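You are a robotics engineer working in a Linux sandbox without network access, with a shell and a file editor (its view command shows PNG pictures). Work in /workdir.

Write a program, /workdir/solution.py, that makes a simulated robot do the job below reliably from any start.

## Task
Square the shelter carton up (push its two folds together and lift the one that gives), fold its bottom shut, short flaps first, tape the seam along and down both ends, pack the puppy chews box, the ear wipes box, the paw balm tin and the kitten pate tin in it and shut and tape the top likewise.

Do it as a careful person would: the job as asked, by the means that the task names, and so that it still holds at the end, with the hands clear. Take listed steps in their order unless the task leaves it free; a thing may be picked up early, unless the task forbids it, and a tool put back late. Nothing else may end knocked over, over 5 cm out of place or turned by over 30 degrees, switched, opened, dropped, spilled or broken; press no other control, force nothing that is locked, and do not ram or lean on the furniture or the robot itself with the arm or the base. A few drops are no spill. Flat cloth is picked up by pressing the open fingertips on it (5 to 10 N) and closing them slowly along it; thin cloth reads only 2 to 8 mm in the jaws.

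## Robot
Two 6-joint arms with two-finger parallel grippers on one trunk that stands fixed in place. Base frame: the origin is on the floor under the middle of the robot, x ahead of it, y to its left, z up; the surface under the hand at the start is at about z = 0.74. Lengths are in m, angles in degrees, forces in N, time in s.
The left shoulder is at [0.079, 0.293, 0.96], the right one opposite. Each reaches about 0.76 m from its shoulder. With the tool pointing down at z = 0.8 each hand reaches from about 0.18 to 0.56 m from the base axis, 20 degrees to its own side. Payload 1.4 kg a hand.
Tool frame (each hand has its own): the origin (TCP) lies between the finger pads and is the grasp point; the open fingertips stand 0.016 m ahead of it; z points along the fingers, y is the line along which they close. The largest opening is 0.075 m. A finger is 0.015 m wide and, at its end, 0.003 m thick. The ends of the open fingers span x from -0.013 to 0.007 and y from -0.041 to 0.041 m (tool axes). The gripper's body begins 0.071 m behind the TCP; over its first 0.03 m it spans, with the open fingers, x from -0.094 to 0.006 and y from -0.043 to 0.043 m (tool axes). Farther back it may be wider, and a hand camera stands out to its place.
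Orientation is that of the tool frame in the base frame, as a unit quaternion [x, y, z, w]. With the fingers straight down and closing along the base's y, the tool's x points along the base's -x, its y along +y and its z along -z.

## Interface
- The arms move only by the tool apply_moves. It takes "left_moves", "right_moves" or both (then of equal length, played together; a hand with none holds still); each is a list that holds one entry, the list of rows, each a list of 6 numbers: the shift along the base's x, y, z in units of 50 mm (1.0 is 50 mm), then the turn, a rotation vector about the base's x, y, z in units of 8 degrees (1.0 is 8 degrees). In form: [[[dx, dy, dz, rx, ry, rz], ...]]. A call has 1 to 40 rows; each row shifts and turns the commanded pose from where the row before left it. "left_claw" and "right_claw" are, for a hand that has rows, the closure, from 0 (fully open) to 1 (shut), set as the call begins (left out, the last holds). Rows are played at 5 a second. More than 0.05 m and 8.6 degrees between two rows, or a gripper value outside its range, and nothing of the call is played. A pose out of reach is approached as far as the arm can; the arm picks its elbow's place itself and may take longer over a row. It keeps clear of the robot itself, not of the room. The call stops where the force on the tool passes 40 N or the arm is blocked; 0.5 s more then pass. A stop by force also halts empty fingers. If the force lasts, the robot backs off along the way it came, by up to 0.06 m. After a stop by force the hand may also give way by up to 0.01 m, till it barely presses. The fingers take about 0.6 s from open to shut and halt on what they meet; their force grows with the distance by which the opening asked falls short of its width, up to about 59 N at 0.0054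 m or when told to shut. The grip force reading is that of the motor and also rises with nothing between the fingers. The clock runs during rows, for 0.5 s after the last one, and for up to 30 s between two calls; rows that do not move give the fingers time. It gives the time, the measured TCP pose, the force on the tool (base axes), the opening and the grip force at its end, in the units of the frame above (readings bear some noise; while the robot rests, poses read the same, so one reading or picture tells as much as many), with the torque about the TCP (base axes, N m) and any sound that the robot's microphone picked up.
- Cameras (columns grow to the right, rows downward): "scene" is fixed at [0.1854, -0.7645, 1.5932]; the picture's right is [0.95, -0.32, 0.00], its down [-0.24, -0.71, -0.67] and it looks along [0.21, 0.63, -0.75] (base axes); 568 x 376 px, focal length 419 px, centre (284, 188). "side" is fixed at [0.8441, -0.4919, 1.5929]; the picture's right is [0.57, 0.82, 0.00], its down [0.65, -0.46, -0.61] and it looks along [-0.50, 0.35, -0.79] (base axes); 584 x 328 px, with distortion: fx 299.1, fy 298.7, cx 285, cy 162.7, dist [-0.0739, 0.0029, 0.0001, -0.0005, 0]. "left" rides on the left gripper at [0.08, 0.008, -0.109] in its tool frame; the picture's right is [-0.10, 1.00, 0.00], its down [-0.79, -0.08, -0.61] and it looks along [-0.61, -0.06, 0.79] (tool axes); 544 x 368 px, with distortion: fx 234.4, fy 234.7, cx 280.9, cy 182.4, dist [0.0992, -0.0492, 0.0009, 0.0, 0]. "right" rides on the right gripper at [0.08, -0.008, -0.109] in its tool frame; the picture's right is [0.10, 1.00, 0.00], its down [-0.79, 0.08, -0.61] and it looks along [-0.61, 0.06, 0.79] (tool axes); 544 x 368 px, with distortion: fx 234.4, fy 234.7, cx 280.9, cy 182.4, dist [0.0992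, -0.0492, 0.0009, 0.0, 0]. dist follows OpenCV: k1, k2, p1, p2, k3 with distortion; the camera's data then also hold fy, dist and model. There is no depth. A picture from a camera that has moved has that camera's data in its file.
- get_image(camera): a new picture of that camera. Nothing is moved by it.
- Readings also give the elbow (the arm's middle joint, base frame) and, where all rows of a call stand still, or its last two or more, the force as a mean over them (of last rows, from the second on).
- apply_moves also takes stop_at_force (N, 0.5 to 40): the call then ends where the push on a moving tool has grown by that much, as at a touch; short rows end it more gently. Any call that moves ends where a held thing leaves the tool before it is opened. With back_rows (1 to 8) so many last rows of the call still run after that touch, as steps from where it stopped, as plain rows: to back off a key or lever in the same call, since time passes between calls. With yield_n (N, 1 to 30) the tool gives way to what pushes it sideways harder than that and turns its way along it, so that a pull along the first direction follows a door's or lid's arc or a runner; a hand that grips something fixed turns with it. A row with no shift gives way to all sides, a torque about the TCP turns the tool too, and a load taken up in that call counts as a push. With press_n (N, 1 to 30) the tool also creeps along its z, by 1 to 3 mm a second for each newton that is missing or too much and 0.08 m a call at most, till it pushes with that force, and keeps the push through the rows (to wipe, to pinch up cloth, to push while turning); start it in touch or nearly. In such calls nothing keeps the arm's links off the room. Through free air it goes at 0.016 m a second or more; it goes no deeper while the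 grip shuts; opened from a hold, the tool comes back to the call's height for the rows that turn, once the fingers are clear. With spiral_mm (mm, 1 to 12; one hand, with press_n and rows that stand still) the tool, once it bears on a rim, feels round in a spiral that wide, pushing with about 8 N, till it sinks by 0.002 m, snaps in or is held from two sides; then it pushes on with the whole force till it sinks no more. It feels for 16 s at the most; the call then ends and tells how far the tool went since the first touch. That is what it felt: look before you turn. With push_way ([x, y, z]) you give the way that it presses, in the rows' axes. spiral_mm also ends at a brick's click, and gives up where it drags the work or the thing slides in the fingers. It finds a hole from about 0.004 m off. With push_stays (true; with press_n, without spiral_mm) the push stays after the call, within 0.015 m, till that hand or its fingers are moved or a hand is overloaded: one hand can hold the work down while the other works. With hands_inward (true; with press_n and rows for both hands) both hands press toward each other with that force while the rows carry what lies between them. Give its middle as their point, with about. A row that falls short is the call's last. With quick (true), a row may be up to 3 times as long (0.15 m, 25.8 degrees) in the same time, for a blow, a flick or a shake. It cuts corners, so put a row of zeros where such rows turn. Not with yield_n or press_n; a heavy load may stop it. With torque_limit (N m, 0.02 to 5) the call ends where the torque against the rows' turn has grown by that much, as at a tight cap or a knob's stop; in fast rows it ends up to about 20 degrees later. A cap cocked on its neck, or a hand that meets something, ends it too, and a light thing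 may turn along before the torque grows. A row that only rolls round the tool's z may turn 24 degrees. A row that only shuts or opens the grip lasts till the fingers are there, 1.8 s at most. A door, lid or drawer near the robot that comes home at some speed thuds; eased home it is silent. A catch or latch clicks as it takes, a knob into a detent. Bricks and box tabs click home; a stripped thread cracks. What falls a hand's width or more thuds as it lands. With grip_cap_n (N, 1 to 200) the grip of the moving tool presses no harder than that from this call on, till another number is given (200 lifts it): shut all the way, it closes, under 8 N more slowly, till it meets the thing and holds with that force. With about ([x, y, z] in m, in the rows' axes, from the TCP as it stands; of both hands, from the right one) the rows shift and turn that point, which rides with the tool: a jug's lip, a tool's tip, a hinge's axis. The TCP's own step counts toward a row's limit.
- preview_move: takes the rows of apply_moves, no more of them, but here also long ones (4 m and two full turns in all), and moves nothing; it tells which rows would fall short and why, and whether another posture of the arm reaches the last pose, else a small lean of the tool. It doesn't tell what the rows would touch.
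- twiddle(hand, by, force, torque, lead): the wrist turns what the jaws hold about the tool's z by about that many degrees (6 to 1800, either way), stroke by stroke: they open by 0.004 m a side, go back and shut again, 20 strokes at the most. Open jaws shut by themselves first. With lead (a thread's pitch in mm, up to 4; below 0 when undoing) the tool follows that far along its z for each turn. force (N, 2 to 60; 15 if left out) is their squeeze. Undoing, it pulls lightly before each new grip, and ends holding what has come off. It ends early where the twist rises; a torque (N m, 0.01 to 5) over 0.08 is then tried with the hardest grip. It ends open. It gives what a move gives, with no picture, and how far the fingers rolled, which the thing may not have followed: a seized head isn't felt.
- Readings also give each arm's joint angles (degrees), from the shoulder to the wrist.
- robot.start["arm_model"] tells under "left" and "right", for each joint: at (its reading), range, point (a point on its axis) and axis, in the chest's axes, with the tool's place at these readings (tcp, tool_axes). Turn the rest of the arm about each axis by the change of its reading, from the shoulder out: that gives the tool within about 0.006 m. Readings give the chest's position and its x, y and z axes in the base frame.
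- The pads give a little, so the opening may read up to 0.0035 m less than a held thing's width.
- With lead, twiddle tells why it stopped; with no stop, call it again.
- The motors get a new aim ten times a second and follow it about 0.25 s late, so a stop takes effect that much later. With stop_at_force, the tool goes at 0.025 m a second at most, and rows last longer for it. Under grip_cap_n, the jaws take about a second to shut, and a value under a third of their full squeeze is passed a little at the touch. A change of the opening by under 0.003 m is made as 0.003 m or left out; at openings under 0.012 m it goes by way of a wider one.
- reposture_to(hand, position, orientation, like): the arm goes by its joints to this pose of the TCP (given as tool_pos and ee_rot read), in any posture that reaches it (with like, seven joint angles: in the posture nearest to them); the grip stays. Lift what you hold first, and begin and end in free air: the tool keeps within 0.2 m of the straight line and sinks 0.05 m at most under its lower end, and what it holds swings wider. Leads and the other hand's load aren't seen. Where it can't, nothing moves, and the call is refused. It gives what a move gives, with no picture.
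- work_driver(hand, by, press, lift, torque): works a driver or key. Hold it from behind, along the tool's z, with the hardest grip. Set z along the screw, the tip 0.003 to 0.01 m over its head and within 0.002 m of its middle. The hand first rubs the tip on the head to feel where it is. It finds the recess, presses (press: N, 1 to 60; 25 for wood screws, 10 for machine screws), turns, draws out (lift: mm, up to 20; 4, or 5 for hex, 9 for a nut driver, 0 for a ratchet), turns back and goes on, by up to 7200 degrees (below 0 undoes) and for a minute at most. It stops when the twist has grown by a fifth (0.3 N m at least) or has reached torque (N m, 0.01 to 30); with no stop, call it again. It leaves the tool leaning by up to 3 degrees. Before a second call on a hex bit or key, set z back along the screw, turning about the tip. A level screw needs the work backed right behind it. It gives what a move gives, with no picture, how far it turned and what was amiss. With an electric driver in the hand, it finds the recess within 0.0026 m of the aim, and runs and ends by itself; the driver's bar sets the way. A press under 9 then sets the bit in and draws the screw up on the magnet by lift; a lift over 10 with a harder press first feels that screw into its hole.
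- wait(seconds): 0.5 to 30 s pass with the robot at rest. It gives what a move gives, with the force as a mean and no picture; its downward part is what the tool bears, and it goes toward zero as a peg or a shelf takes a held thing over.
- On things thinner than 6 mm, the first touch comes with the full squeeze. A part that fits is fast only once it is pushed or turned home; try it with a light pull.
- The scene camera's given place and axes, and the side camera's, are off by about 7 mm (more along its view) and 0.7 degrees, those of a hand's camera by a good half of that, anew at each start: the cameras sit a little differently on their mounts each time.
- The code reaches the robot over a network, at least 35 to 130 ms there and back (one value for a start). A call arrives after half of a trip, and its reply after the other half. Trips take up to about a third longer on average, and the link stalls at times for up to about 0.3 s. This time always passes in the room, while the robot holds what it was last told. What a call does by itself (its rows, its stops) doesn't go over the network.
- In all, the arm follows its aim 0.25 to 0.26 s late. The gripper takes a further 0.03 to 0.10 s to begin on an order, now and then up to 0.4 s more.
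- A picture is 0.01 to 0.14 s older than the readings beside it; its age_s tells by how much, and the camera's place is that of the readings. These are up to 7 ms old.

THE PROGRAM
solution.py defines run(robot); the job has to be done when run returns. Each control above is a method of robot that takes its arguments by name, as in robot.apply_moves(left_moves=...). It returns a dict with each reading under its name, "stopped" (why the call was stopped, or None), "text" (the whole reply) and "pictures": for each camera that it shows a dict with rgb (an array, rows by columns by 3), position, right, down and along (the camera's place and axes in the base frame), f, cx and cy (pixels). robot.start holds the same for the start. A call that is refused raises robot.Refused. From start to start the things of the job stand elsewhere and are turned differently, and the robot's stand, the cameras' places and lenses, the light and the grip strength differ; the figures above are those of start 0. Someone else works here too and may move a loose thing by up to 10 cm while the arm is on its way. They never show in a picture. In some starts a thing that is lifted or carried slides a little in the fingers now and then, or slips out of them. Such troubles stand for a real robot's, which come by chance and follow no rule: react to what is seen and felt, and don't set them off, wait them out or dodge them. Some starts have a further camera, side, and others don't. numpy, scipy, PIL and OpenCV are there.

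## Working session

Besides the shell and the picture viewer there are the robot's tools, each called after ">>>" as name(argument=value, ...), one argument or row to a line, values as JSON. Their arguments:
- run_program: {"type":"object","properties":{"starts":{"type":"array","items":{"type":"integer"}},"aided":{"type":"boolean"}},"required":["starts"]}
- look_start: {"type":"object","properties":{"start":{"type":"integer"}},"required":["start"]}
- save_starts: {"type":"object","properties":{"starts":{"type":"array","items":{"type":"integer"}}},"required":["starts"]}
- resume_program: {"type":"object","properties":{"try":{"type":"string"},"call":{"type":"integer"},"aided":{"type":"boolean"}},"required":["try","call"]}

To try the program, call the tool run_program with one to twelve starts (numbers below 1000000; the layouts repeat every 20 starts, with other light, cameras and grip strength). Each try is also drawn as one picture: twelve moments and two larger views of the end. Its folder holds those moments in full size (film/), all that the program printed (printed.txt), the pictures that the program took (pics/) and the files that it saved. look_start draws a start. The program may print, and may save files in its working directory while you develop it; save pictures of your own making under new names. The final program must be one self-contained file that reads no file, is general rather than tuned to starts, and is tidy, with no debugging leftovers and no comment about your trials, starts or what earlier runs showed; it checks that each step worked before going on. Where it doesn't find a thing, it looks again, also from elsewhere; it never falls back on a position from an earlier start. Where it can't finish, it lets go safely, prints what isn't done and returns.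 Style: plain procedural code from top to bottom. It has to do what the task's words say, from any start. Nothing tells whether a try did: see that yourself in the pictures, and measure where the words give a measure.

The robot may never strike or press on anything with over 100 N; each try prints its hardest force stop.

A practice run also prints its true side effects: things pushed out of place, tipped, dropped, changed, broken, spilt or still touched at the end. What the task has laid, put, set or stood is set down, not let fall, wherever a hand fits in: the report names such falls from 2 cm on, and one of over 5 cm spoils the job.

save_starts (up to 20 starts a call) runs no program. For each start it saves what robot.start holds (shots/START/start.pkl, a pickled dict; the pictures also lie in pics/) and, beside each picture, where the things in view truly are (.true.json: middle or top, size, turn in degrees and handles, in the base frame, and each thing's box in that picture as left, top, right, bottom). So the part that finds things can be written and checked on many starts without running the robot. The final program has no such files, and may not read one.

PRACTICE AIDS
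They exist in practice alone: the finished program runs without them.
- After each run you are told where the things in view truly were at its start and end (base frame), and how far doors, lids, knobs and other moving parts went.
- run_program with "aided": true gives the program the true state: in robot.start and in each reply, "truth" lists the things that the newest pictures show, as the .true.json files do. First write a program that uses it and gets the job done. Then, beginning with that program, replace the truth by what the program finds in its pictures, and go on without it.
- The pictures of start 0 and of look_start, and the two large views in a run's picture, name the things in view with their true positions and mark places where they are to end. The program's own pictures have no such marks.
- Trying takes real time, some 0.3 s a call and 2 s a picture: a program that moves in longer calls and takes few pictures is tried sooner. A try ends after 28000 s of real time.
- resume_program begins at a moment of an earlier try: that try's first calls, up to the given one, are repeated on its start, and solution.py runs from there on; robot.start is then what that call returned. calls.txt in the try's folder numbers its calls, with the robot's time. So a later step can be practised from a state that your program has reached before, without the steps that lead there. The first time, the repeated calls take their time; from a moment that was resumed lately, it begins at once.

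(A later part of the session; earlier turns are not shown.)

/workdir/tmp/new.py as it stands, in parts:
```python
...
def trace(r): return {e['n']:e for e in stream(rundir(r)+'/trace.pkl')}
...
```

```bash
cd /workdir && cat > tmp/q1.py <<'E'
exec(open('/workdir/tmp/new.py').read())
tr=trace('090_248')
for n in (431,432,480):
    e=tr[n]; r=e['r']
    print(n, np.round(e['k']['right_moves'][0],2).tolist())
    print({k:v for k,v in r.items() if k.startswith('right') })
E
python3 tmp/q1.py; grep -n "^43[0-3]" runs/090_start248/calls.txt; cat src/a_base.py | sed -n 1,269p
```

```text
431 [[0.07, -0.02, -0.32, -0.03, -0.15, 0.0], [0.07, -0.02, -0.32, -0.03, -0.15, 0.0], [0.07, -0.02, -0.32, -0.03, -0.15, 0.0], [0.07, -0.02, -0.32, -0.03, -0.15, 0.0], [0.07, -0.02, -0.32, -0.03, -0.15, 0.0], [0.09, -0.02, -0.31, -0.04, -0.18, 0.0], [0.09, -0.02, -0.31, -0.04, -0.18, 0.0], [0.09, -0.02, -0.31, -0.04, -0.18, 0.0], [0.09, -0.02, -0.31, -0.04, -0.18, 0.0]]
{'right_tool_pos': [0.3998, -0.2157, 0.8207], 'right_ee_rot': [-0.634, 0.74, -0.052, 0.218], 'right_contact_force': [-0.4, 0.7, -0.4], 'right_ft_torque': [0.04, 0.03, -0.01], 'right_gripper_width': 0.0443, 'right_grip_force': 9.5, 'right_joint angles': [18.5, 12.2, 0.0, 133.8, 8.2, 86.2, -61.8], 'right_elbow': [0.132, -0.276, 1.218], "right joints allow a turn about the tool's z of": [190.0, -50.0]}
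432 [[0.0, 0.0, -0.16, 0.0, -0.0, 0.0], [0.0, 0.0, -0.16, 0.0, -0.0, 0.0], [0.0, 0.0, -0.16, 0.0, -0.0, 0.0], [0.0, 0.0, -0.16, 0.0, -0.0, 0.0], [0.0, 0.0, -0.16, 0.0, -0.0, 0.0]]
{'right_tool_pos': [0.4037, -0.2468, 0.8081], 'right_ee_rot': [-0.641, 0.734, -0.148, 0.17], 'right_contact_force': [0.6, 0.5, 5.0], 'right_ft_torque': [-0.26, 0.52, -0.04], 'right_gripper_width': 0.0443, 'right_grip_force': 9.4, 'right_joint angles': [19.3, 15.8, 0.0, 135.7, 3.8, 98.3, -64.9], 'right_elbow': [0.1471, -0.2698, 1.214], "right joints allow a turn about the tool's z of": [190.0, -50.0]}
480 [[0.0, 0.0, -0.16, -0.0, 0.0, 0.0], [0.0, 0.0, -0.16, -0.0, 0.0, 0.0], [0.0, 0.0, -0.16, -0.0, 0.0, 0.0], [0.0, 0.0, -0.16, -0.0, 0.0, 0.0], [0.0, 0.0, -0.16, -0.0, 0.0, 0.0]]
{'right_tool_pos': [0.4098, -0.2307, 0.802], 'right_ee_rot': [-0.674, 0.712, -0.163, 0.113], 'right_contact_force': [-0.9, 0.8, 6.0], 'right_ft_torque': [-0.32, 0.27, -0.03], 'right_gripper_width': 0.045, 'right_grip_force': 15.7, 'right_joint angles': [23.6, 21.8, 0.0, 128.3, 11.0, 103.0, -65.5], 'right_elbow': [0.1679, -0.2531, 1.205], "right joints allow a turn about the tool's z of": [190.0, -50.0]}
430:430 965.5 s apply_moves
431:431 967.9 s apply_moves
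432:432 970.1 s apply_moves
433:433 972.3 s apply_moves
"""Sets the shelter carton up, tapes its bottom, packs the four goods and tapes its top.

Lengths are in metres, angles in degrees. The arms are calibrated against their cameras first; from
then on all poses are true poses in the base frame, and only move() and tool() deal with the readings.
"""
import contextlib
import functools
import itertools
import math

import cv2
import numpy as np
from scipy.spatial.transform import Rotation

X, Y, Z = np.eye(3)
SIDE = {'left': 1.0, 'right': -1.0}
OTHER = {'left': 'right', 'right': 'left'}
TABLE = 0.74
STATE = {}


class Failed(Exception):
    """A step could not be done."""


class NoPosture(Failed):
    """The arms cannot do a step where the things now are."""


class Slipped(Failed):
    """A thing has slipped out of the fingers."""


class Displaced(Failed):
    """The carton is no longer where it was seen."""


# ---------------------------------------------------------------- geometry

def vec(*values):
    return np.array(values, float)


def unit(v):
    return v / np.linalg.norm(v, axis=-1, keepdims=True)


def sin(angle):
    return math.sin(math.radians(angle))


def cos(angle):
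    return math.cos(math.radians(angle))


def tan(angle):
    return math.tan(math.radians(angle))


def atan(y, x):
    return math.degrees(math.atan2(y, x))


def wrap(angle, period=360):
    return (angle + period / 2) % period - period / 2


def turn(rotation):
    """The matrix of a rotation vector."""
    return cv2.Rodrigues(np.radians(rotation))[0]


def turn_between(start, end):
    return np.degrees(Rotation.from_matrix(end @ start.T).as_rotvec())


def frame(z, x):
    """Axes whose z is the given one and whose x lies nearest to the given one."""
    z = unit(z)
    x = unit(x - z * (x @ z))
    return np.column_stack([x, np.cross(z, x), z])


def nudged(p, R, change):
    """A pose shifted and turned in its own axes."""
    return p + R @ change[:3], R @ turn(change[3:])


def block(half, middle=0 * Z):
    return middle + half * np.array(list(itertools.product((-1, 1), repeat=3)))


def drum(radius, heights, middle=0 * Z):
    return middle + np.array([(radius * cos(a), radius * sin(a), z) for a in range(0, 360, 15) for z in heights])


def solve(misfit, x, spread, rounds, trust=1.0):
    """Robust least squares for unknowns that are expected within spread of zero."""
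    for _ in range(rounds):
        r = misfit(x)
        J = np.stack([(misfit(x + 1e-3 * d) - r) / 1e-3 for d in np.diag(spread)], 1)
        weight = trust / (1 + r * r)
        x = x - spread * np.linalg.solve((J.T * weight) @ J + np.eye(len(x)), J.T @ (weight * r) + x / spread)
    return x


# ---------------------------------------------------------------- arm model

Q_LOW = vec(-148, -88, 25, -88, 2, -118)
Q_HIGH = vec(173, 118, 175, 88, 178, 118)
UPPER, FORE, FORE_UP, WRIST, HAND, CRANK, FINGER = 0.264, 0.245, 0.06, 0.0739, 0.1664, 0.044, 0.016
SAG = vec(0, 0, 0, 0.45, 0.45, 0.45)
GIVE = vec(0.174, 0.174, 0.143, 4.18, 4.24, 5.21) + SAG


def chain(hand, q):
    """The tool's place and axes at these joint angles, with a point on each joint's axis and that axis."""
    s = SIDE[hand]
    root = vec(0.06, 0.3 * s, 0.96)
    R1 = turn(-s * q[0] * Z)
    R2 = R1 @ turn(q[1] * Y)
    R3 = R2 @ turn(q[2] * Y)
    R4 = R3 @ turn(q[3] * Y)
    R = R4 @ turn(-s * (q[4] - 90) * X) @ turn(-s * q[5] * Z)
    shoulder = root + 0.02 * R1[:, 0]
    elbow = shoulder + UPPER * R2[:, 2]
    wrist = elbow + R3 @ [-FORE_UP, 0, FORE]
    knuckle = wrist + WRIST * R4[:, 2]
    points = np.array([root, shoulder, elbow, wrist, knuckle, knuckle])
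    axes = np.array([-s * Z, R1[:, 1], R1[:, 1], R1[:, 1], -s * R4[:, 0], -s * R[:, 2]])
    return knuckle + R @ [CRANK, 0, HAND], R, points, axes


def joints_for(hand, p, R):
    """The joint angles of a tool pose; beyond the arm's length the elbow comes out below its limit."""
    s = SIDE[hand]
    w = p - R @ [CRANK, 0, HAND] - [0.06, 0.3 * s, 0.96]
    swing = atan(w[1], w[0])
    R = turn(-swing * Z) @ R
    pitch = (atan(R[0, 2], R[2, 2]) + 30) % 360 - 30
    R = turn(-pitch * Y) @ R
    side = atan(-R[1, 2], R[2, 2])
    R = turn(-side * X) @ R
    out, up = math.hypot(w[0], w[1]) - 0.02 - WRIST * sin(pitch), w[2] - WRIST * cos(pitch)
    fore = math.hypot(FORE, FORE_UP)
    stretch = (out * out + up * up - UPPER ** 2 - fore ** 2) / (2 * UPPER * fore)
    bend = math.degrees(math.acos(max(-1.0, min(1.0, stretch))))
    lift = atan(out, up) - atan(fore * sin(bend), UPPER + fore * cos(bend))
    elbow = bend + atan(FORE_UP, FORE)
    return vec(-s * swing, lift, elbow, pitch - lift - elbow, 90 - s * side, -s * atan(R[1, 0], R[0, 0]))


def joint_torques(links, forces):
    """The torques that forces, each given with its point, put on the joints."""
    return sum((links[3] * np.cross(point - links[2], force)).sum(1) for force, point in forces)


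def droop(hand, q):
    """How far the wrist's joints sag under the gripper's weight, unseen by the readings."""
    links = chain(hand, q)
    motor = links[2][4] + 0.05 * SIDE[hand] * links[3][4]
    body = links[0] + links[1] @ [-0.04, 0, -0.1]
    return SAG * joint_torques(links, [(-4.6 * Z, motor), (-3.9 * Z, links[2][4]), (-6.9 * Z, body)]) * [1, 1, 1, 1, 1, 0]


def read_pose(hand, reading):
    return np.array(reading[hand + '_tool_pos']), Rotation.from_quat(reading[hand + '_ee_rot']).as_matrix()


def motor_angles(hand, p, R):
    """The joint readings at which the tool truly has this pose."""
    arm = STATE['arms'][hand]
    q = joints_for(hand, p - arm['shift'], R)
    return q - arm['offsets'] - droop(hand, q)


def true_pose(hand, q):
    """The true pose of the tool at these joint readings."""
    arm = STATE['arms'][hand]
    q = q + arm['offsets']
    p, R = chain(hand, q + droop(hand, q))[:2]
    return p + arm['shift'], R


def tool(hand):
    """Where the tool is now; the load that keeps the joints off their aim also bends them unseen."""
    q, aim = (joints_for(hand, *pose) for pose in (read_pose(hand, STATE['reading']), STATE['aim'][hand]))
    return true_pose(hand, q + (q - aim) * SAG / (GIVE - SAG))


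def fingertip(hand):
    p, R = tool(hand)
    return p + FINGER * R[:, 2]


def opening(hand):
    return STATE['reading'][hand + '_gripper_width']


def margin(q):
    """Degrees left to the nearest joint limit."""
    return min((q - Q_LOW).min(), (Q_HIGH - q).min())


def loaded(hand, p, R, forces):
    """The pose to aim at so that the soft arm stands at p, R while it exerts forces, each at its point."""
    shift = STATE['arms'][hand]['shift']
    q = joints_for(hand, p - shift, R)
    if q[2] < Q_LOW[2]:
        return p, R
    p, R = chain(hand, q + GIVE * joint_torques(chain(hand, q), forces))[:2]
    return p + shift, R


def touch(hand, point, R, force=0 * Z):
    """The pose to aim at so that the fingertips press at point with this force."""
    return loaded(hand, point - FINGER * R[:, 2], R, [(force, point)])


# ---------------------------------------------------------------- free space

def balls_along(a, b, radius_a, radius_b, count):
    return np.linspace([*a, radius_a], [*b, radius_b], count)


@functools.lru_cache(None)
def hand_balls(width):
    """Balls (x, y, z, radius) that cover the gripper and its camera, in the tool's frame."""
    parts = [balls_along((-0.044, 0, -0.12), (-0.044, 0, -0.166), 0.031, 0.031, 3),
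             balls_along((0, 0, -0.125), (0.06, 0, -0.12), 0.008, 0.008, 4), [(0.085, 0, -0.118, 0.02)]]
    for s in (-1, 1):
        end, root = s * (width / 2 + 0.002), s * (width / 2 + 0.022)
        parts += [balls_along((0.001, end, 0.004), (-0.005, root, -0.063), 0.005, 0.009, 6),
                  balls_along((-0.014, end, 0.004), (-0.08, root, -0.064), 0.005, 0.009, 7),
                  balls_along((-0.009, s * 0.028, -0.086), (-0.079, s * 0.028, -0.086), 0.018, 0.018, 4)]
    return np.vstack(parts)


def placed(balls, p, R):
    return np.column_stack([balls[:, :3] @ R.T + p, balls[:, 3]])


def arm_balls(hand, p, R, width):
    """Balls that cover the whole arm at this tool pose."""
    _, _, (_, shoulder, elbow, wrist, knuckle, _), axes = chain(hand, joints_for(hand, p, R))
    fore = wrist - elbow
    bend = elbow + 0.095 * fore + 0.222 * np.cross(fore, axes[2])
    motor = 0.068 * SIDE[hand] * axes[4]
    return np.vstack([placed(hand_balls(round(width, 3)), p, R),
                      balls_along(shoulder, elbow, 0.04, 0.045, 6)[1:], balls_along(bend, wrist, 0.042, 0.038, 7),
                      balls_along(knuckle + motor / 2, knuckle + motor, 0.036, 0.036, 2)])


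def boxes(*items):
    """Boxes, each given by its middle, its axes as rows and its half sizes, gathered into three arrays."""
    return [np.array(part, float) for part in zip(*items)]


def box_gaps(balls, shape):
    """The gap between the balls and each of the boxes."""
    d = np.abs(np.einsum('bkj,nbj->nbk', shape[1], balls[:, None, :3] - shape[0])) - shape[2]
    return (np.linalg.norm(np.maximum(d, 0), axis=2) + np.minimum(d.max(2), 0) - balls[:, None, 3]).min(0)


def ball_gap(a, b):
    return (np.linalg.norm(a[:, None, :3] - b[:, :3], axis=2) - a[:, None, 3] - b[:, 3]).min()


TRUNK = [((0.045, 0, 0.868), np.eye(3), (0.115, 0.45, 0.025)), ((-0.045, 0, 1.3), np.eye(3), (0.04, 0.04, 0.42))]
```

```bash
cd /workdir && python3 - <<'E'
import cv2,numpy as np
d='runs/090_start248/'
ims=[cv2.resize(cv2.imread(d+f),(680,460)) for f in ('s325_right.png','s483_right.png','s505_right.png','s504_scene.png')]
cv2.imwrite('tmp/m.png',np.vstack([np.hstack(ims[:2]),np.hstack(ims[2:])]))
E
```

```text
(no output)
```

View /workdir/tmp/m.png

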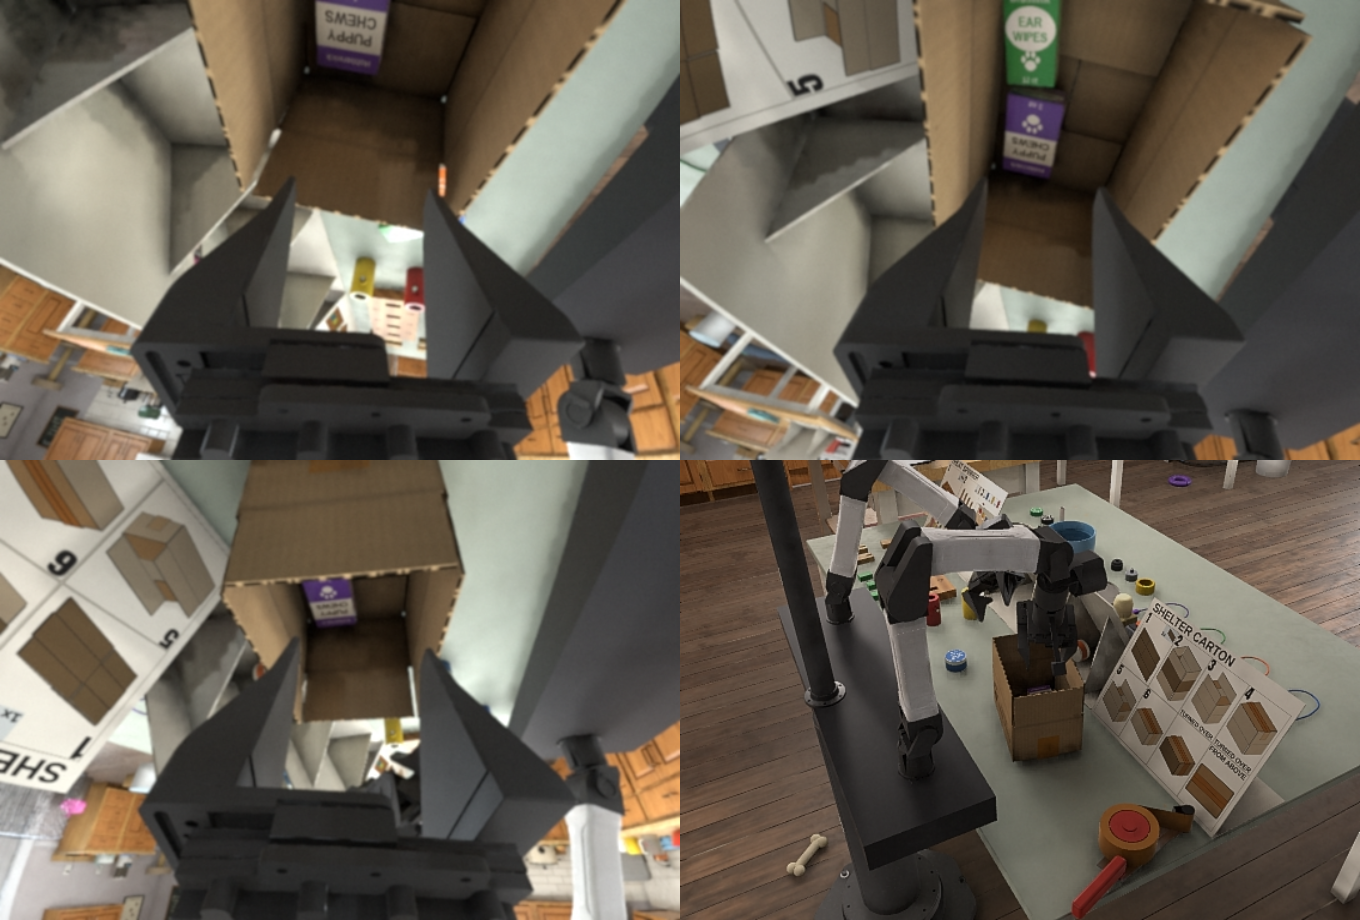

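```bash
cd /workdir && cat src/c_see.py | sed -n 1,120p; cat src/e_things.py
```

```text
# ---------------------------------------------------------------- pictures

CELL = 0.005
GRID = np.stack(np.meshgrid(np.arange(0.0, 0.8, CELL), np.arange(-0.8, 0.6, CELL), indexing='ij'), -1)


def prepared(name, raw):
    """A picture with its colour channels, its camera's true pose and the arms' places at that moment."""
    pic = dict(raw, name=name)
    logs = np.log(cv2.GaussianBlur(raw['rgb'].astype(np.float32), (0, 0), 0.6) + 3)
    warm, pic['light'] = logs[..., 0] - logs[..., 2], logs.mean(2)
    counts, edges = np.histogram(warm[pic['light'] > 4.2], np.arange(-0.2, 0.34, 0.01))
    pic['warm'] = warm - np.float32(edges[np.convolve(counts, np.ones(5), 'same').argmax()] + 0.005)
    pic['green'] = logs[..., 1] - (logs[..., 0] + logs[..., 2]) / 2
    pic['told'] = np.array(raw['position']), np.column_stack([raw['right'], raw['down'], raw['along']])
    pic['joints'] = {hand: joints_for(hand, *read_pose(hand, STATE['reading'])) for hand in SIDE}
    pic['widths'] = {hand: opening(hand) for hand in SIDE}
    pic['held'] = dict(STATE['held'])
    return located(pic)


def located(pic):
    """The picture with the camera and the arms where the present calibration puts them."""
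    name, (place, axes) = pic['name'], pic['told']
    tools = {hand: true_pose(hand, pic['joints'][hand]) for hand in SIDE}
    if name in SIDE:
        p, R = chain(name, pic['joints'][name])[:2]
        place, axes = tools[name][0] + tools[name][1] @ R.T @ (place - p), tools[name][1] @ R.T @ axes
    balls = [part for hand in SIDE
             for part in (arm_balls(hand, *tools[hand], pic['widths'][hand]), placed(pic['held'][hand], *tools[hand]))]
    return dict(pic, eye=nudged(place, axes, STATE['mounts'][name]), balls=np.vstack(balls))


def photograph(*names):
    return [prepared(name, STATE['robot'].get_image(camera=name)['pictures'][name]) for name in names]


def fixed_cameras():
    return [name for name in STATE['mounts'] if name not in SIDE]


def project(pic, points):
    """The pixels at which points show."""
    d = (points - pic['eye'][0]) @ pic['eye'][1]
    depth = np.maximum(d[..., 2], 1e-3)
    x, y = d[..., 0] / depth, d[..., 1] / depth
    k1, k2, p1, p2, k3 = pic.get('dist', np.zeros(5))
    r2 = np.minimum(x * x + y * y, 2.4)
    gain = 1 + k1 * r2 + k2 * r2 ** 2 + k3 * r2 ** 3 + 2 * (p1 * np.clip(y, -2, 2) + p2 * np.clip(x, -2, 2))
    return np.stack([pic['cx'] + pic['f'] * (x * gain + p2 * r2), pic['cy'] + pic.get('fy', pic['f']) * (y * gain + p1 * r2)], -1)


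def rays(pic, pixels):
    """The directions of the lines of sight through pixels."""
    lens = np.array([[pic['f'], 0, pic['cx']], [0, pic.get('fy', pic['f']), pic['cy']], [0, 0, 1]])
    flat = cv2.undistortPointsIter(np.asarray(pixels, float).reshape(-1, 1, 2), lens,
                                   np.asarray(pic.get('dist', np.zeros(5)), float), None, None, (3, 30, 1e-7))[:, 0]
    return unit(np.column_stack([flat, np.ones(len(flat))])) @ pic['eye'][1].T


def in_view(pic, points):
    pixels = project(pic, points)
    within = (pixels >= 2).all(-1) & (pixels < np.array(pic['rgb'].shape[1::-1]) - 3).all(-1)
    return within & ((points - pic['eye'][0]) @ pic['eye'][1][:, 2] > 0.04)


def box_hits(origin, directions, shape):
    """How far along each ray the nearest of the boxes is met; infinite where none is."""
    o = np.einsum('bkj,bj->bk', shape[1], origin - shape[0])
    d = np.einsum('bkj,nj->nbk', shape[1], directions) + 1e-12
    low, high = (-shape[2] - o) / d, (shape[2] - o) / d
    near, far = np.minimum(low, high).max(2), np.maximum(low, high).min(2)
    return np.where((near < far) & (near > 0), near, np.inf).min(1)


def robot_before(pic, directions, lengths):
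    """Which lines of sight meet the robot within these lengths."""
    offsets, radii = pic['balls'][:, :3] - pic['eye'][0], pic['balls'][:, 3]
    apart = np.linalg.norm(offsets, axis=1) > radii + 0.03
    offsets, radii = offsets[apart], radii[apart] + 0.006
    along = directions @ offsets.T
    meets = ((offsets ** 2).sum(1) - along ** 2 < radii ** 2) & (along > 0) & (along < lengths[:, None])
    return meets.any(1) | (box_hits(pic['eye'][0], directions, boxes(*TRUNK)) < lengths)


def visible(pic, points):
    """Which points lie in the picture and are not hidden by the robot."""
    seen = in_view(pic, points)
    sight = points[seen] - pic['eye'][0]
    seen[seen] = ~robot_before(pic, unit(sight), np.linalg.norm(sight, axis=1))
    return seen


def sample(image, pixels):
    pixels = np.asarray(pixels, np.float32).reshape(len(pixels), -1, 2)
    return cv2.remap(image, pixels[..., 0], pixels[..., 1], cv2.INTER_LINEAR, borderMode=cv2.BORDER_REPLICATE)


def colour_mask(pic, colour, pale=False):
    """Where a picture shows a colour; with pale, also where gloss or shade has washed it out."""
    warm, green = pic['warm'], pic['green']
    if colour.endswith(' or metal'):
        grey = (np.abs(warm) < 0.2) & (pic['light'] > 3.9)
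        return colour_mask(pic, colour.split()[0], pale) | grey & (green < np.percentile(np.r_[green[grey][::20], 0], 70) - 0.028)
    if colour == 'card':
        return (np.abs(warm - 0.53) < 0.1) & (green > 0.02) & (green < 0.14)
    if colour == 'table':
        return (np.abs(warm) < 0.13) & (green > 0.025) & (green < 0.14) & (pic['light'] > 3.9)
    if colour == 'any':
        return (np.abs(warm) > 0.25) | (np.abs(green - 0.05) > 0.15)
    if colour == 'red':
        return (warm > 0.6) & (green < -0.22 * warm)
    if colour == 'amber':
        return (warm > 0.7) & (green > 0)
    if colour == 'orange':
        glaring = (pic['rgb'][..., 0] > 244) & (warm > (0.3 if pale else 0.42)) & (np.abs(green) < 0.32 * warm)
        return glaring | (warm > (0.3 if pale else 0.68)) & (green > -0.12 * warm) & (green < 0.12 * warm - 0.025 * pale)
    if colour == 'purple':


# ---------------------------------------------------------------- the goods and the tape gun

GOODS = {'puppy chews box': ('purple', vec(0.0275, 0.0425, 0.017)), 'ear wipes box': ('green', vec(0.0225, 0.035, 0.013)),
         'paw balm tin': ('orange', vec(0.026, 0.026, 0.015)), 'kitten pate tin': ('blue', vec(0.028, 0.028, 0.017))}
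# The order of a good's own axes when it lies on its face, on its side and on its end.
FLAT, *ON_EDGE = [0, 1, 2], [2, 1, 0], [2, 0, 1]
# The far left of the table holds other people's things.
CLUTTER = ((0.5, 0.785, TABLE), np.eye(3), (0.5, 0.5, 0.085))
GUN = 'tape gun'
# The gun's x runs from its handle to its roller, y to the side of the roll and z along the roll's axle.
GUN_HEIGHT, HANDLE_WIDTH, ROLLER_RADIUS = 0.029, 0.022, 0.012
HANDLE, ROLL, ROLLER = vec(-0.052, -0.0173, 0.001), vec(0.033, 0.0085, 0), vec(0.1415, -0.044, 0)
GUN_BALLS = np.vstack([balls_along((-0.14, -0.0173, 0), (-0.02, -0.0173, 0), 0.017, 0.017, 6),
                       [(*(ROLL + [0.032 * cos(a), 0.032 * sin(a), z]), 0.023) for a in range(0, 360, 45) for z in (-0.007, 0.007)],
                       balls_along((0.09, -0.03, 0), (0.13, -0.035, 0), 0.022, 0.022, 2)])


def half_sizes(name):
    """A good's half sizes as it now lies: between the fingers that take it, along them, and upward."""
    return GOODS[name][1][STATE['lies'][name]]


def is_round(name):
    """Whether a thing is round when seen from above."""
    return name.endswith('tin') and STATE['lies'][name] == FLAT


def coloured_parts(name):
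    """The convex parts by which a thing is recognised: their colours and corners. A fallen tin may show its bare bottom."""
    if name == GUN:
        grip_middle = vec(-0.088, -0.0173, 0)
        handle = np.vstack([block(vec(0.064, 0.011, 0.012), grip_middle), block(vec(0.064, 0.007, 0.016), grip_middle)])
        return [('red', drum(0.038, [0.025], ROLL)), ('red', handle)]
    colour, half = GOODS[name]
    corners = drum(half[0], (-half[2], half[2])) if name.endswith('tin') else block(half)
    bare = name.endswith('tin') and name in STATE['fallen']
    return [(colour + ' or metal' * bare, corners[:, STATE['lies'][name]])]


def match_part(pic, colour, corners, p, R, reach):
    """Points on a part's outline, the pixels near them where its colour ends, the outward normals, and how many were tried."""
    pixels = project(pic, corners @ R.T + p)
    ring = cv2.convexHull(pixels.astype(np.float32), returnPoints=False)[:, 0]
    points, normals = [], []
    for a, b in zip(ring, np.roll(ring, -1)):
        count = 1 + int(np.linalg.norm(corners[b] - corners[a]) / 0.004)
        points += [corners[a] + (corners[b] - corners[a]) * (k + 0.5) / count for k in range(count)]
        normals += [unit((pixels[b] - pixels[a])[::-1] * [1, -1] + 1e-9)] * count
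    seen = visible(pic, np.array(points) @ R.T + p) & (np.ptp(corners[:, 2]) > 0 or (pic['eye'][0] - p) @ R[:, 2] > 0.06)
    points, normals = np.array(points)[seen], np.array(normals)[seen]
    if not seen.any():
        return points, normals, normals, 0
    pixels, steps = project(pic, points @ R.T + p), np.arange(-reach, reach + 0.1, 0.5)
    coloured = sample(colour_mask(pic, colour, pale=True).astype(np.float32), pixels[:, None] + steps[:, None] * normals[:, None]) > 0.5
    ends = np.where(coloured, steps + 0.25, -np.inf).max(1)
    found = np.abs(ends) < reach
    return points[found], pixels[found] + ends[found, None] * normals[found], normals[found], len(points)


def fit_parts(pics, parts, p, R, spread):
    """Fits a thing's pose to its outline in the pictures; also tells how many of the outline's points agree, and what share."""
    def misfit(x):
        place, axes = nudged(p, R, x)
        return np.concatenate([((project(pic, points @ axes.T + place) - pixels) * normals).sum(1)
                               for pic, (points, pixels, normals, _) in matches]) * 4 / reach

    x = np.zeros(6)
    for reach in (16, 12, 8, 6, 4):
        matches = [(pic, match_part(pic, *part, *nudged(p, R, x), reach)) for pic in pics for part in parts]
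        x = solve(misfit, x, spread, 3, trust=0.5)
    agree = np.sum(np.abs(misfit(x)) < 2)
    return nudged(p, R, x), agree, agree / (1 + sum(match[3] for _, match in matches))


def on_work_strip(points, border=0.0):
    depth = (points[..., :2] - STATE['edge'][:2]) @ STATE['inward'][:2]
    return (depth > border) & (depth < 0.36 - border)


def fits_near(pics, name, near, within):
    """Fits a thing that lies on the table to the places near a point where its colour shows."""
    colours, parts = zip(*coloured_parts(name))
    height = GUN_HEIGHT if name == GUN else half_sizes(name)[2]
    evidence = top_view(pics, 1.6 * height, colours[0].split()[0], ignored=carton_boxes() + STATE['room'][2:] + things_about(name, *GOODS))[0]
    if name != GUN:
        evidence = cv2.morphologyEx(evidence, cv2.MORPH_CLOSE, disc(0.02))
    evidence *= on_work_strip(GRID, -0.06) & (np.linalg.norm(GRID - near[:2], axis=2) < within)
    spread = vec(0.02, 0.02, 1e-5, 1e-3, 1e-3, 0.01 if is_round(name) else 20)
    guesses = [(vec(*near[:2], TABLE), STATE['things'][name][1])] if name in STATE['things'] else []
    for _ in range(3):
        if evidence.sum() > (3 if name in STATE['fallen'] else 20):
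            place, axes = best_place(evidence, parts, range(0, 1 if is_round(name) else 360, 6), 0.01)
            evidence *= np.linalg.norm(GRID - place[:2], axis=2) > 0.055
            guesses += [(place, turn(yaw * Z) @ axes) for yaw in range(0, 1 if name == GUN or is_round(name) else 180, 45)]
    return [fit_parts(pics, coloured_parts(name), place + height * Z, axes, spread) for place, axes in guesses]


def spot(pics, name, near, within, least=0.3):
    """Looks for a thing near a point and notes its pose; tells what share of its outline was seen.

    Three pictures also show on which of its faces a fallen good lies."""
    before, fits = STATE['lies'][name], []
    for lie in (FLAT, *ON_EDGE) if name in STATE['fallen'] and len(pics) > 2 else [before]:
        STATE['lies'][name] = lie
        fits += [(share, pose, lie) for pose, agree, share in fits_near(pics, name, near, within) if agree > 20 and share > least]
    share, STATE['lies'][name] = 0.0, before
    if fits:
        share, STATE['things'][name], STATE['lies'][name] = max(
            fits, key=lambda fit: fit[0] + 0.1 * (np.linalg.norm((fit[1][0] - near)[:2]) < 0.02) + 0.05 * (fit[2] == FLAT))
    return share


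def find_bystanders(pics):
    """Notes boxes round the tall things that stand left of the carton and are not among the goods."""
    coloured = top_view(pics, 0.06, 'any')[0]
    tall = (cv2.morphologyEx(coloured, cv2.MORPH_CLOSE, disc(0.01)) > 0.9) & on_work_strip(GRID)
    tall &= GRID[..., 1] > STATE['carton']['middle'][1] + 0.3
    for place, _ in STATE['things'].values():
        tall &= np.linalg.norm(GRID - place[:2], axis=2) > 0.055
    count, labels = cv2.connectedComponents(cv2.morphologyEx(tall.astype(np.uint8), cv2.MORPH_OPEN, disc(0.01)))
    STATE['room'] += [(vec(*(blob.max(0) + blob.min(0)) / 2, TABLE + 0.043), np.eye(3), (*np.ptp(blob, axis=0) / 2 + 0.003, 0.043))
                      for blob in (GRID[labels == label] for label in range(1, count))]


def thing_boxes(name, p, R):
    if name == GUN:
        return [(p + R @ [-0.085, -0.0173, 0], R.T, (0.07, 0.012, 0.017)), (p + R @ ROLL, R.T, (0.05, 0.05, GUN_HEIGHT)),
                (p + R @ [0.12, -0.03, 0], R.T, (0.035, 0.028, GUN_HEIGHT))]
    return [(p, R.T, half_sizes(name))]


def things_about(*left_out):
    """Boxes round the things on the table."""
    return [box for name, pose in STATE['things'].items() if name not in left_out for box in thing_boxes(name, *pose)]


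def carton_boxes(carton=None):
    return list(zip(*panels(carton or STATE['carton'])))


def obstacles():
    """What a travelling hand keeps clear of."""
    return [*TRUNK, *STATE['room'], CLUTTER, *things_about(), *carton_boxes()]
```

```bash
cd /workdir && cat src/f_look.py src/k_run.py
```

```text
# ---------------------------------------------------------------- looking

def look_from(hand, target, eyes, claw=None, up=None):
    """Takes a picture of target from the first of these places that the hand's camera can get to.

    The gripper hides the picture's lower part; up is the side that should stay in view."""
    present, clear = joints_for(hand, *STATE['aim'][hand]), clearance(hand, 0.075)

    def score(pose):
        return min(margin(motor_angles(hand, *pose)) / 10, clear(*pose).min() / 0.04)

    def rolls(eye):
        sight = unit(target - eye)
        poses = [viewing(eye, target, turn(roll * sight) @ frame(sight, vec(-1, 0.1, 0))[:, 0]) for roll in range(0, 360, 15)]
        return sorted(poses, key=lambda pose: np.abs(joints_for(hand, *pose) - present).max() if up is None else -pose[1][:, 0] @ up)

    travel(hand, choose((pose for eye in eyes for pose in rolls(eye)), score, 'look'), claw)
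    STATE['last look'] = photograph(hand)
    return STATE['last look']


def around(target, bearing, rise, distance):
    """Places round a target, those nearest to the wanted bearing, angle of rise and distance first."""
    changes = sorted(itertools.product(range(-4, 5), (0, 1, -1, 2), (0, 1, -1, 2)), key=lambda change: np.abs(change).sum())
    return [target + (distance + 0.04 * c) * turn((bearing + 25 * a) * Z) @ [cos(rise + 10 * b), 0, sin(rise + 10 * b)]
            for a, b, c in changes]


def bearing_to(hand, point):
    return atan(0.3 * SIDE[hand] - point[1], 0.06 - point[0])


def survey():
    """Calibrates the arms and finds the table, the carton, the tape gun and the goods."""
    pics = [prepared(name, raw) for name, raw in STATE['robot'].start['pictures'].items()]
    STATE['carton'] = find_flat_carton(pics)
    find_table(pics, STATE['carton']['middle'])
    rest('right')
    for _ in range(2):
        pics = []
        for hand in SIDE:
            grip(hand, 1)
            for pose in survey_poses(hand, STATE['carton']['middle'], 8):
                with contextlib.suppress(Failed):
                    travel(hand, pose)
                pics += photograph(hand)
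            rest(hand)
        pics += photograph(*fixed_cameras())
        if calibrate(pics) > 0.55:
            break
    else:
        raise Failed('the flat carton is not found')
    pics, middle = [located(pic) for pic in pics], STATE['carton']['middle']
    find_table(pics, middle)
    pics = [pic for pic in pics if pic['name'] not in SIDE]
    leftward = np.cross(Z, STATE['inward'])
    if not spot(pics, GUN, middle - 0.3 * leftward, 0.4):
        STATE['things'][GUN] = middle - 0.3 * leftward, np.eye(3)
    for across, up in ((0.45, -leftward), (0.45, leftward), (0.25, leftward)):
        target = middle + across * leftward
        pics += look_from('left', target, around(target, bearing_to('left', target), 70, 0.36), claw=0, up=up)
    for name in GOODS:
        if spot(pics, name, middle + 0.2 * leftward, 0.38) < 0.5:
            search(name)
    find_bystanders(pics)


def search(name):
    """Looks for a thing all along the table."""
    leftward = np.cross(Z, STATE['inward'])
    middle = STATE['edge'] + 0.18 * STATE['inward']
    pics = []
    for hand, across in (('right', -0.25), ('right', 0.0), ('left', 0.2), ('left', 0.4)):
        rest(OTHER[hand])
        target = middle + across * leftward
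        pics += look_from(hand, target, around(target, bearing_to(hand, target), 80, 0.4))
    if not spot(pics + photograph(*fixed_cameras()), name, middle + 0.1 * leftward, 0.55):
        raise Failed(f'the {name} is not found')


def look_at(name):
    """Takes a fresh look at a thing on the table and at the goods round it; if need be, or if it fell, from elsewhere too."""
    views, fallen = [], name in STATE['fallen']
    for aside in (0, 70, -70):
        target = STATE['things'][name][0]
        hand = 'left' if target[1] > 0.05 else 'right'
        if target[1] > -0.4:
            rest(OTHER[hand])
        eyes = around(target, bearing_to(hand, target) + aside, 75 - abs(aside) / 4, 0.32 if name == GUN else 0.27)
        views += look_from(hand, target, eyes, claw=0)
        for other, (place, _) in STATE['things'].items():
            if other not in (name, GUN) and visible(views[-1], drum(0.03, [0], place)).all():
                spot(views[-1:], other, place, 0.14, least=0.7)
        share = spot(views if fallen else views[-1:], name, target, 0.32 if name == GUN else 0.16)
        if share > 0.6 - 0.1 * fallen and np.linalg.norm(STATE['things'][name][0] - target) < 0.05 and (len(views) == 3 or not fallen):
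            return
    search(name)


def seam_axes(carton):
    """The level directions along the carton to its right end, and across it away from the robot."""
    return carton['axes'][:, 0], np.cross(Z, carton['axes'][:, 0])


def heading(carton):
    across = seam_axes(carton)[1]
    return atan(across[1], across[0])


def upper_end(carton):
    return 'top' if carton['axes'][2, 1] > 0.5 else 'bottom'


def grounded(carton, lift=0.0):
    """The carton with its lowest point this far above the table."""
    middles, axes, halves = panels(carton)
    lowest = (middles[:, 2] - (np.abs(axes[:, :, 2]) * halves).sum(1)).min()
    return dict(carton, middle=carton['middle'] + (TABLE + lift - lowest) * Z)


def fit_carton(pics, guess):
    """Fits the carton's place, its shear and its upper flaps to its outline; also tells what share of the outline agrees."""
    end = upper_end(guess)
    spread = np.r_[0.03, 0.03, 10, 0.3 if guess['shear'] < 5 else 6, [2 + 13 * abs(guess['axes'][2, 1])] * 4]

    def changed(x):
        return grounded(shifted(guess, x) | {'shear': guess['shear'] + x[3], end: guess[end] + x[4:]})

    def misfit(x):
        shape = panels(changed(x))
        return np.concatenate([outline_misfit(pic, shape, match) for pic, match in zip(pics, matches)]) * 4 / reach

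    x = np.zeros(8)
    for reach in (28, 18, 12, 8, 5, 4):
        matches = [match_outline(pic, panels(changed(x)), reach) for pic in pics]
        x = solve(misfit, x, spread, 2, trust=0.2)
    carton = changed(x)
    return carton, (4 + np.sum(np.abs(misfit(x)) < 2)) / (8 + sum(len(outline(pic, panels(carton))[0]) for pic in pics))


def card_covered(pics, carton):
    """By how much card outweighs all else in those parts of the pictures that this carton would cover."""
    total = 0
    for pic in pics:
        rows, columns = np.indices(pic['warm'].shape)[:, ::5, ::5].reshape(2, -1)
        sights = rays(pic, np.column_stack([columns, rows]))
        lengths = box_hits(pic['eye'][0], sights, panels(carton))
        covered = np.isfinite(lengths)
        covered[covered] = ~robot_before(pic, sights[covered], lengths[covered])
        total += np.sign(pic['warm'][rows, columns][covered] - 0.35).sum()
    return total


def relocated(pics, guess):
    """The guess put where the pictures show most card."""
    middles, axes, halves = panels(guess)
    corners = np.vstack([block(half) @ part + middle - guess['middle'] for middle, part, half in zip(middles, axes, halves)])
    card, seen = top_view(pics, guess['middle'][2] - TABLE, 'card')
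    place, swing = best_place((card ** 2 - 0.3) * (seen > 0) * on_work_strip(GRID, -0.05), [corners], range(-60, 61, 5), 0.02)
    return grounded(dict(guess, middle=place, axes=swing @ guess['axes']))


def look_at_carton(*guesses):
    """Looks at the carton from both ends and notes it as the best fit of these guesses has it."""
    guesses, pics = guesses or [STATE['carton']], []
    STATE['carton'], middle, slew = guesses[0], guesses[0]['middle'], max(0, heading(guesses[0]))
    for attempt in range(2):
        for hand in sorted(SIDE, key=lambda hand: SIDE[hand] * (tool(hand)[0] - middle)[1]):
            pics += look_from(hand, middle, around(middle, SIDE[hand] * (110 + 35 * attempt) + slew, 48 + 12 * attempt, 0.37))
        pics += photograph('scene')
        fits = [fit_carton(pics, guess) for guess in guesses]
        if max(share for _, share in fits) < 0.6:
            fits += [fit_carton(pics, relocated(pics, guess)) for guess in guesses]
        fits = [carton for carton, share in fits if share > 0.55 - 0.1 * attempt]
        if fits:
            STATE['carton'], STATE['last look'] = max(fits, key=lambda carton: card_covered(pics, carton)), pics
            return STATE['carton']
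    raise Failed('the carton is not recognised')


def shift_between(carton, other):
    return max(np.linalg.norm(carton['middle'] - other['middle']), 0.14 * abs(sin(heading(carton) - heading(other))))


def check_carton(tolerance=0.01):
    """Makes sure by the fixed camera that the carton still stands where it is noted, unless that view has just proved misleading."""
    if not STATE.pop('false alarm', False):
        seen, share = fit_carton(photograph('scene'), STATE['carton'])
        if share < 0.3 or shift_between(seen, STATE['carton']) > tolerance:
            raise Displaced('the carton does not stay where it is seen')


# ---------------------------------------------------------------- the job

def begin(robot):
    start = robot.start
    STATE.update(robot=robot, reading=start, things={}, load=None, held={hand: EMPTY for hand in SIDE},
                 fallen=set(), lies={name: FLAT for name in (*GOODS, GUN)},
                 aim={hand: read_pose(hand, start) for hand in SIDE}, doubt={hand: 0 for hand in SIDE},
                 arms={hand: dict(offsets=np.zeros(6), shift=np.zeros(3)) for hand in SIDE},
                 mounts={name: np.zeros(6) for name in start['pictures']})


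def job():
    """The steps of the job, each with its name."""
    def shut(end):
        return [(f'fold the short {end} flaps', fold_short_flaps), (f'fold the long {end} flaps', fold_long_flaps),
                ('turn the seam toward the gun', lambda: stand_at(*STATE['taping stand'])), (f'tape the {end}', tape_seam)]

    return [('find the things', survey), ('lay the tape gun ready', park_gun), ('choose a place to work', choose_bench),
            ('make room', make_room), ('square the carton up', square_up), ('stand the carton bottom up', tip_over),
            *shut('bottom'), ('lay the carton on its side', tip_over), ('stand the carton upright', tip_over),
            *[(f'pack the {name}', functools.partial(pack, name)) for name in GOODS],
            *shut('top'), ('put the tape gun back', put_gun_back)]


def recover_load():
    """Lifts the hands clear after something has slipped out of one, and finds that thing."""
    hand, name = STATE['load']['hand'], STATE['load']['name']
    place = tool(hand)[0]
    release(0.008)
    move({each: [withdrawn(each, np.clip(TABLE + 0.21 - tool(each)[0][2], 0, 0.16 if each == hand else 0.06))] for each in SIDE})
    find_again(name, place)


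def put_back():
    """Puts what a hand holds back where it was taken from."""
    if STATE['load']:
        hand, name, pose = (STATE['load'][key] for key in ('hand', 'name', 'origin'))
        with contextlib.suppress(Slipped):
            travel(hand, raised(pose, 0.07))
            move({hand: [pose]}, step=0.015)
        STATE['things'][name] = STATE['load']['place']
        release(0.02)
        move({hand: [withdrawn(hand, 0.07)]})


def attempt(step):
    """Does a step, and takes it up again if something slips or is moved meanwhile."""
    for _ in range(8):
        try:
            return step()
        except Slipped:
            recover_load()
        except Displaced:
            put_back()
            STATE['false alarm'] = shift_between(STATE['carton'], look_at_carton()) < 0.005
    return step()


def let_go(hand):
    """Frees a hand and takes it out of the way."""
    put_back()
    move({hand: [withdrawn(hand, 0.04)]})
    rest(hand)


def run(robot):
    begin(robot)
    steps = job()
    try:
        while steps:
            attempt(steps[0][1])
            steps.pop(0)
    except (Failed, robot.Refused) as trouble:
        print(f'Stopped: {trouble}. Not done: ' + ', '.join(name for name, _ in steps) + '.')
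        for hand in SIDE:
            with contextlib.suppress(Failed, robot.Refused):
                let_go(hand)
```

```bash
cd /workdir && sed -n 120,235p src/c_see.py; for s in 208 222; do echo "== $s"; cat runs/090_start$s/sum.txt; done; cat runs/090_start*/printed.txt | grep -i stopped | head
```

```text
    if colour == 'purple':
        return (green < (-0.09 if pale else -0.18)) & (warm < 0.3 * green + 0.15 * pale) & (warm > 1.6 * green - 0.1 * pale)
    if colour == 'green':
        return (green > 0.24) & (warm < 0.3 * green) & (warm > -0.8 * green)
    return (warm < (-0.25 if pale else -0.4)) & (np.abs(green) < -0.2 * warm)


def top_view(pics, height, *colours, ignored=()):
    """Maps of a level plane: for each colour the share of the pictures that show it there, then how many see the place.

    Lines of sight that meet one of the ignored boxes do not count."""
    points = np.column_stack([GRID.reshape(-1, 2), np.full(GRID[..., 0].size, TABLE + height)])
    seen, votes = np.zeros(len(points), np.float32), np.zeros((len(colours), len(points)), np.float32)
    for pic in pics:
        shown = visible(pic, points)
        if ignored:
            shown[shown] = np.isinf(box_hits(pic['eye'][0], points[shown] - pic['eye'][0], boxes(*ignored)))
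        seen += shown
        columns, rows = project(pic, points[shown]).round().astype(int).T
        for vote, colour in zip(votes, colours):
            vote[shown] += colour_mask(pic, colour)[rows, columns]
    return [plan.reshape(GRID.shape[:2]) for plan in (*(votes / np.maximum(seen, 1)), seen)]


def disc(radius):
    return cv2.getStructuringElement(cv2.MORPH_ELLIPSE, (2 * round(radius / CELL) + 1,) * 2)


def viewing(eye, target, up):
    """The tool pose at which the hand's camera stands at eye and sees target clear of the fingers."""
    R = frame(target - eye, up) @ turn(20 * Y)
    return eye - R @ [0.08, 0, -0.109], R


# ---------------------------------------------------------------- carton model

HALF_LENGTH, HALF_WIDTH, HALF_HEIGHT, FLAP, CARD = 0.11, 0.075, 0.0505, 0.076, 0.0035
FRONT, BACK, LEFT, RIGHT = range(4)


def panels(carton):
    """The walls and flaps as boxes. The carton's x runs along the seam, y to its top, z to its back wall."""
    shear = carton['shear']
    slant, outward = vec(cos(shear), 0, sin(shear)), vec(sin(shear), 0, -cos(shear))
    walls = [(-HALF_WIDTH * slant, X, -Z, HALF_LENGTH, HALF_HEIGHT, 0.0013),
             (HALF_WIDTH * slant, X, Z, HALF_LENGTH, HALF_HEIGHT, 0.0013),
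             (-HALF_LENGTH * X, slant, -outward, HALF_WIDTH, HALF_HEIGHT - CARD, 0.004),
             (HALF_LENGTH * X, slant, outward, HALF_WIDTH, HALF_HEIGHT - CARD, 0.004)]
    parts = []
    for (middle, run, out, length, height, inset), bottom, top in zip(walls, carton['bottom'], carton['top']):
        parts.append((middle + CARD / 2 * out, (run, Y, out), (length + 0.001, height, CARD / 2)))
        for up, fold in ((-Y, bottom), (Y, top)):
            along, face = cos(fold) * up - sin(fold) * out, cos(fold) * out + sin(fold) * up
            parts.append((middle + height * up + FLAP / 2 * along + CARD / 2 * out, (run, along, face),
                          (length - inset, FLAP / 2, CARD / 2)))
    middles, axes, halves = boxes(*parts)
    return [middles @ carton['axes'].T + carton['middle'], axes @ carton['axes'].T, halves]


def rim_marks():
    """Marks on the rims of the panels: the panel, the place in its half sizes and the axis that the rim runs along."""
    marks = []
    for panel, side, face in itertools.product(range(12), (-1, 1), (-1, 1)):
        marks += [(panel, s, side, face, 0) for s in np.linspace(-0.9, 0.9, 24 if panel < 6 else 16)]
        marks += [(panel, side, s, face, 1) for s in np.linspace(-0.9, 0.9, 9)]
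    return np.array(marks)


MARKS = rim_marks()


def mark_points(shape, marks):
    panel = marks[:, 0].astype(int)
    return shape[0][panel] + np.einsum('nk,nkj->nj', marks[:, 1:4] * shape[2][panel], shape[1][panel])


def outline(pic, shape):
    """The marks that lie on the carton's outline in this picture, with their pixels and outward normals."""
    marks = MARKS[visible(pic, mark_points(shape, MARKS))]
    points, panel = mark_points(shape, marks), marks[:, 0].astype(int)
    pixels = project(pic, points)
    if not len(marks):
        return marks, pixels, pixels
    run = project(pic, points + 0.001 * shape[1][panel, marks[:, 4].astype(int)]) - pixels
    normals = unit(run[:, ::-1] * [1, -1] + 1e-9)
    normals *= np.sign(((pixels - project(pic, 0.99 * points + 0.01 * shape[0][panel])) * normals).sum(1))[:, None]
    free = np.ones(len(marks), bool)
    for beyond in (0.2, 2.0, 4.0):
        free &= np.isinf(box_hits(pic['eye'][0], rays(pic, pixels + beyond * normals), shape))
    return marks[free], pixels[free], normals[free]


def match_outline(pic, shape, reach):
    """Like outline, but with the pixels, within reach, at which the card's colour really ends."""
    marks, pixels, normals = outline(pic, shape)
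    if not len(marks):
        return marks, pixels, normals
    steps = np.arange(-reach - 3, reach + 3.1, 0.5)
    warm = sample(pic['warm'], pixels[:, None] + steps[:, None] * normals[:, None]) - 0.53
    inner, here, after, outer = warm[:, :-12], warm[:, 6:-6], warm[:, 7:-5], warm[:, 12:]
    level = (inner + outer) / 2
    crosses = (here >= level) & (after < level) & (np.abs(inner) < 0.15) & (outer < -0.3)
    places = steps[6:-6] + 0.5 * (here - level) / np.maximum(here - after, 1e-6)
    nearest = np.where(crosses, np.abs(places), np.inf).argmin(1)
    found = crosses.any(1)
    return marks[found], (pixels + places[np.arange(len(marks)), nearest, None] * normals)[found], normals[found]


def outline_misfit(pic, shape, match):
    marks, pixels, normals = match
    return ((project(pic, mark_points(shape, marks)) - pixels) * normals).sum(1)


def shifted(carton, change):
    """The carton shifted on the table and turned about its middle."""
    return dict(carton, middle=carton['middle'] + [change[0], change[1], 0], axes=turn(change[2] * Z) @ carton['axes'])
== 208
[0@0]   39 calibrated 0.78 look 0.00 err -2,-3,0
[1@45][2@55][3@55]   *59 drag_good chews moved 42,44,0
   64 pick pate right 240,0,0 False
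   *65 travel pate moved 49,31,0
[4@67][5@107][6@129][7@140][8@152][9@172]   185 gauge 5,-4,-4,-10,-19 -> 0,-1,5,3,0
[10@234][11@277][12@299]   !307 pick stopped: stopped in row 3 (left hand): the held thing left the tool; t
   307 SLIPPED puppy chews box
[13@349][14@365][15@381][16@407][17@422][18@434][19@454]   467 gauge 10,-4,-3,-12,-24 -> 1,1,4,3,1
[20@516]END @529 t1176
== 222
[0@0]   39 calibrated 0.78 look 0.00 err 0,-1,0
[1@45][2@55][3@55][4@65][5@105][6@127][7@138][8@150][9@170]   183 gauge 3,-3,6,5,3 -> 0,-1,5,5,6
[10@229]   252 look 0.59 err 1,-1,0 y0 s-1 f3,3,0,1 TRUE C 378,-167,819 y7 p180 r0 s90 b90,90,90,90 t1,1,0,0
[11@252][12@274]   290 pick chews right 247,12,0 False
   *291 travel chews moved 50,35,0
[13@316]   319 spot pate 0.79 err -9,4 a0
   *336 travel wipes slid 138,20,189
   !336 travel stopped: stopped in row 7 (right hand): the held thing left the tool;  heard: thud
   336 SLIPPED ear wipes box
[14@374][15@390]   !400 shift_good stopped: stopped in row 3 (left hand): the force on the tool passed it
   403 DISPLACED 0.83
[16@425][17@442][18@456][19@477]   490 gauge 3,-2,5,3,0 -> -1,2,3,4,4
[20@536]END @549 t1182
```

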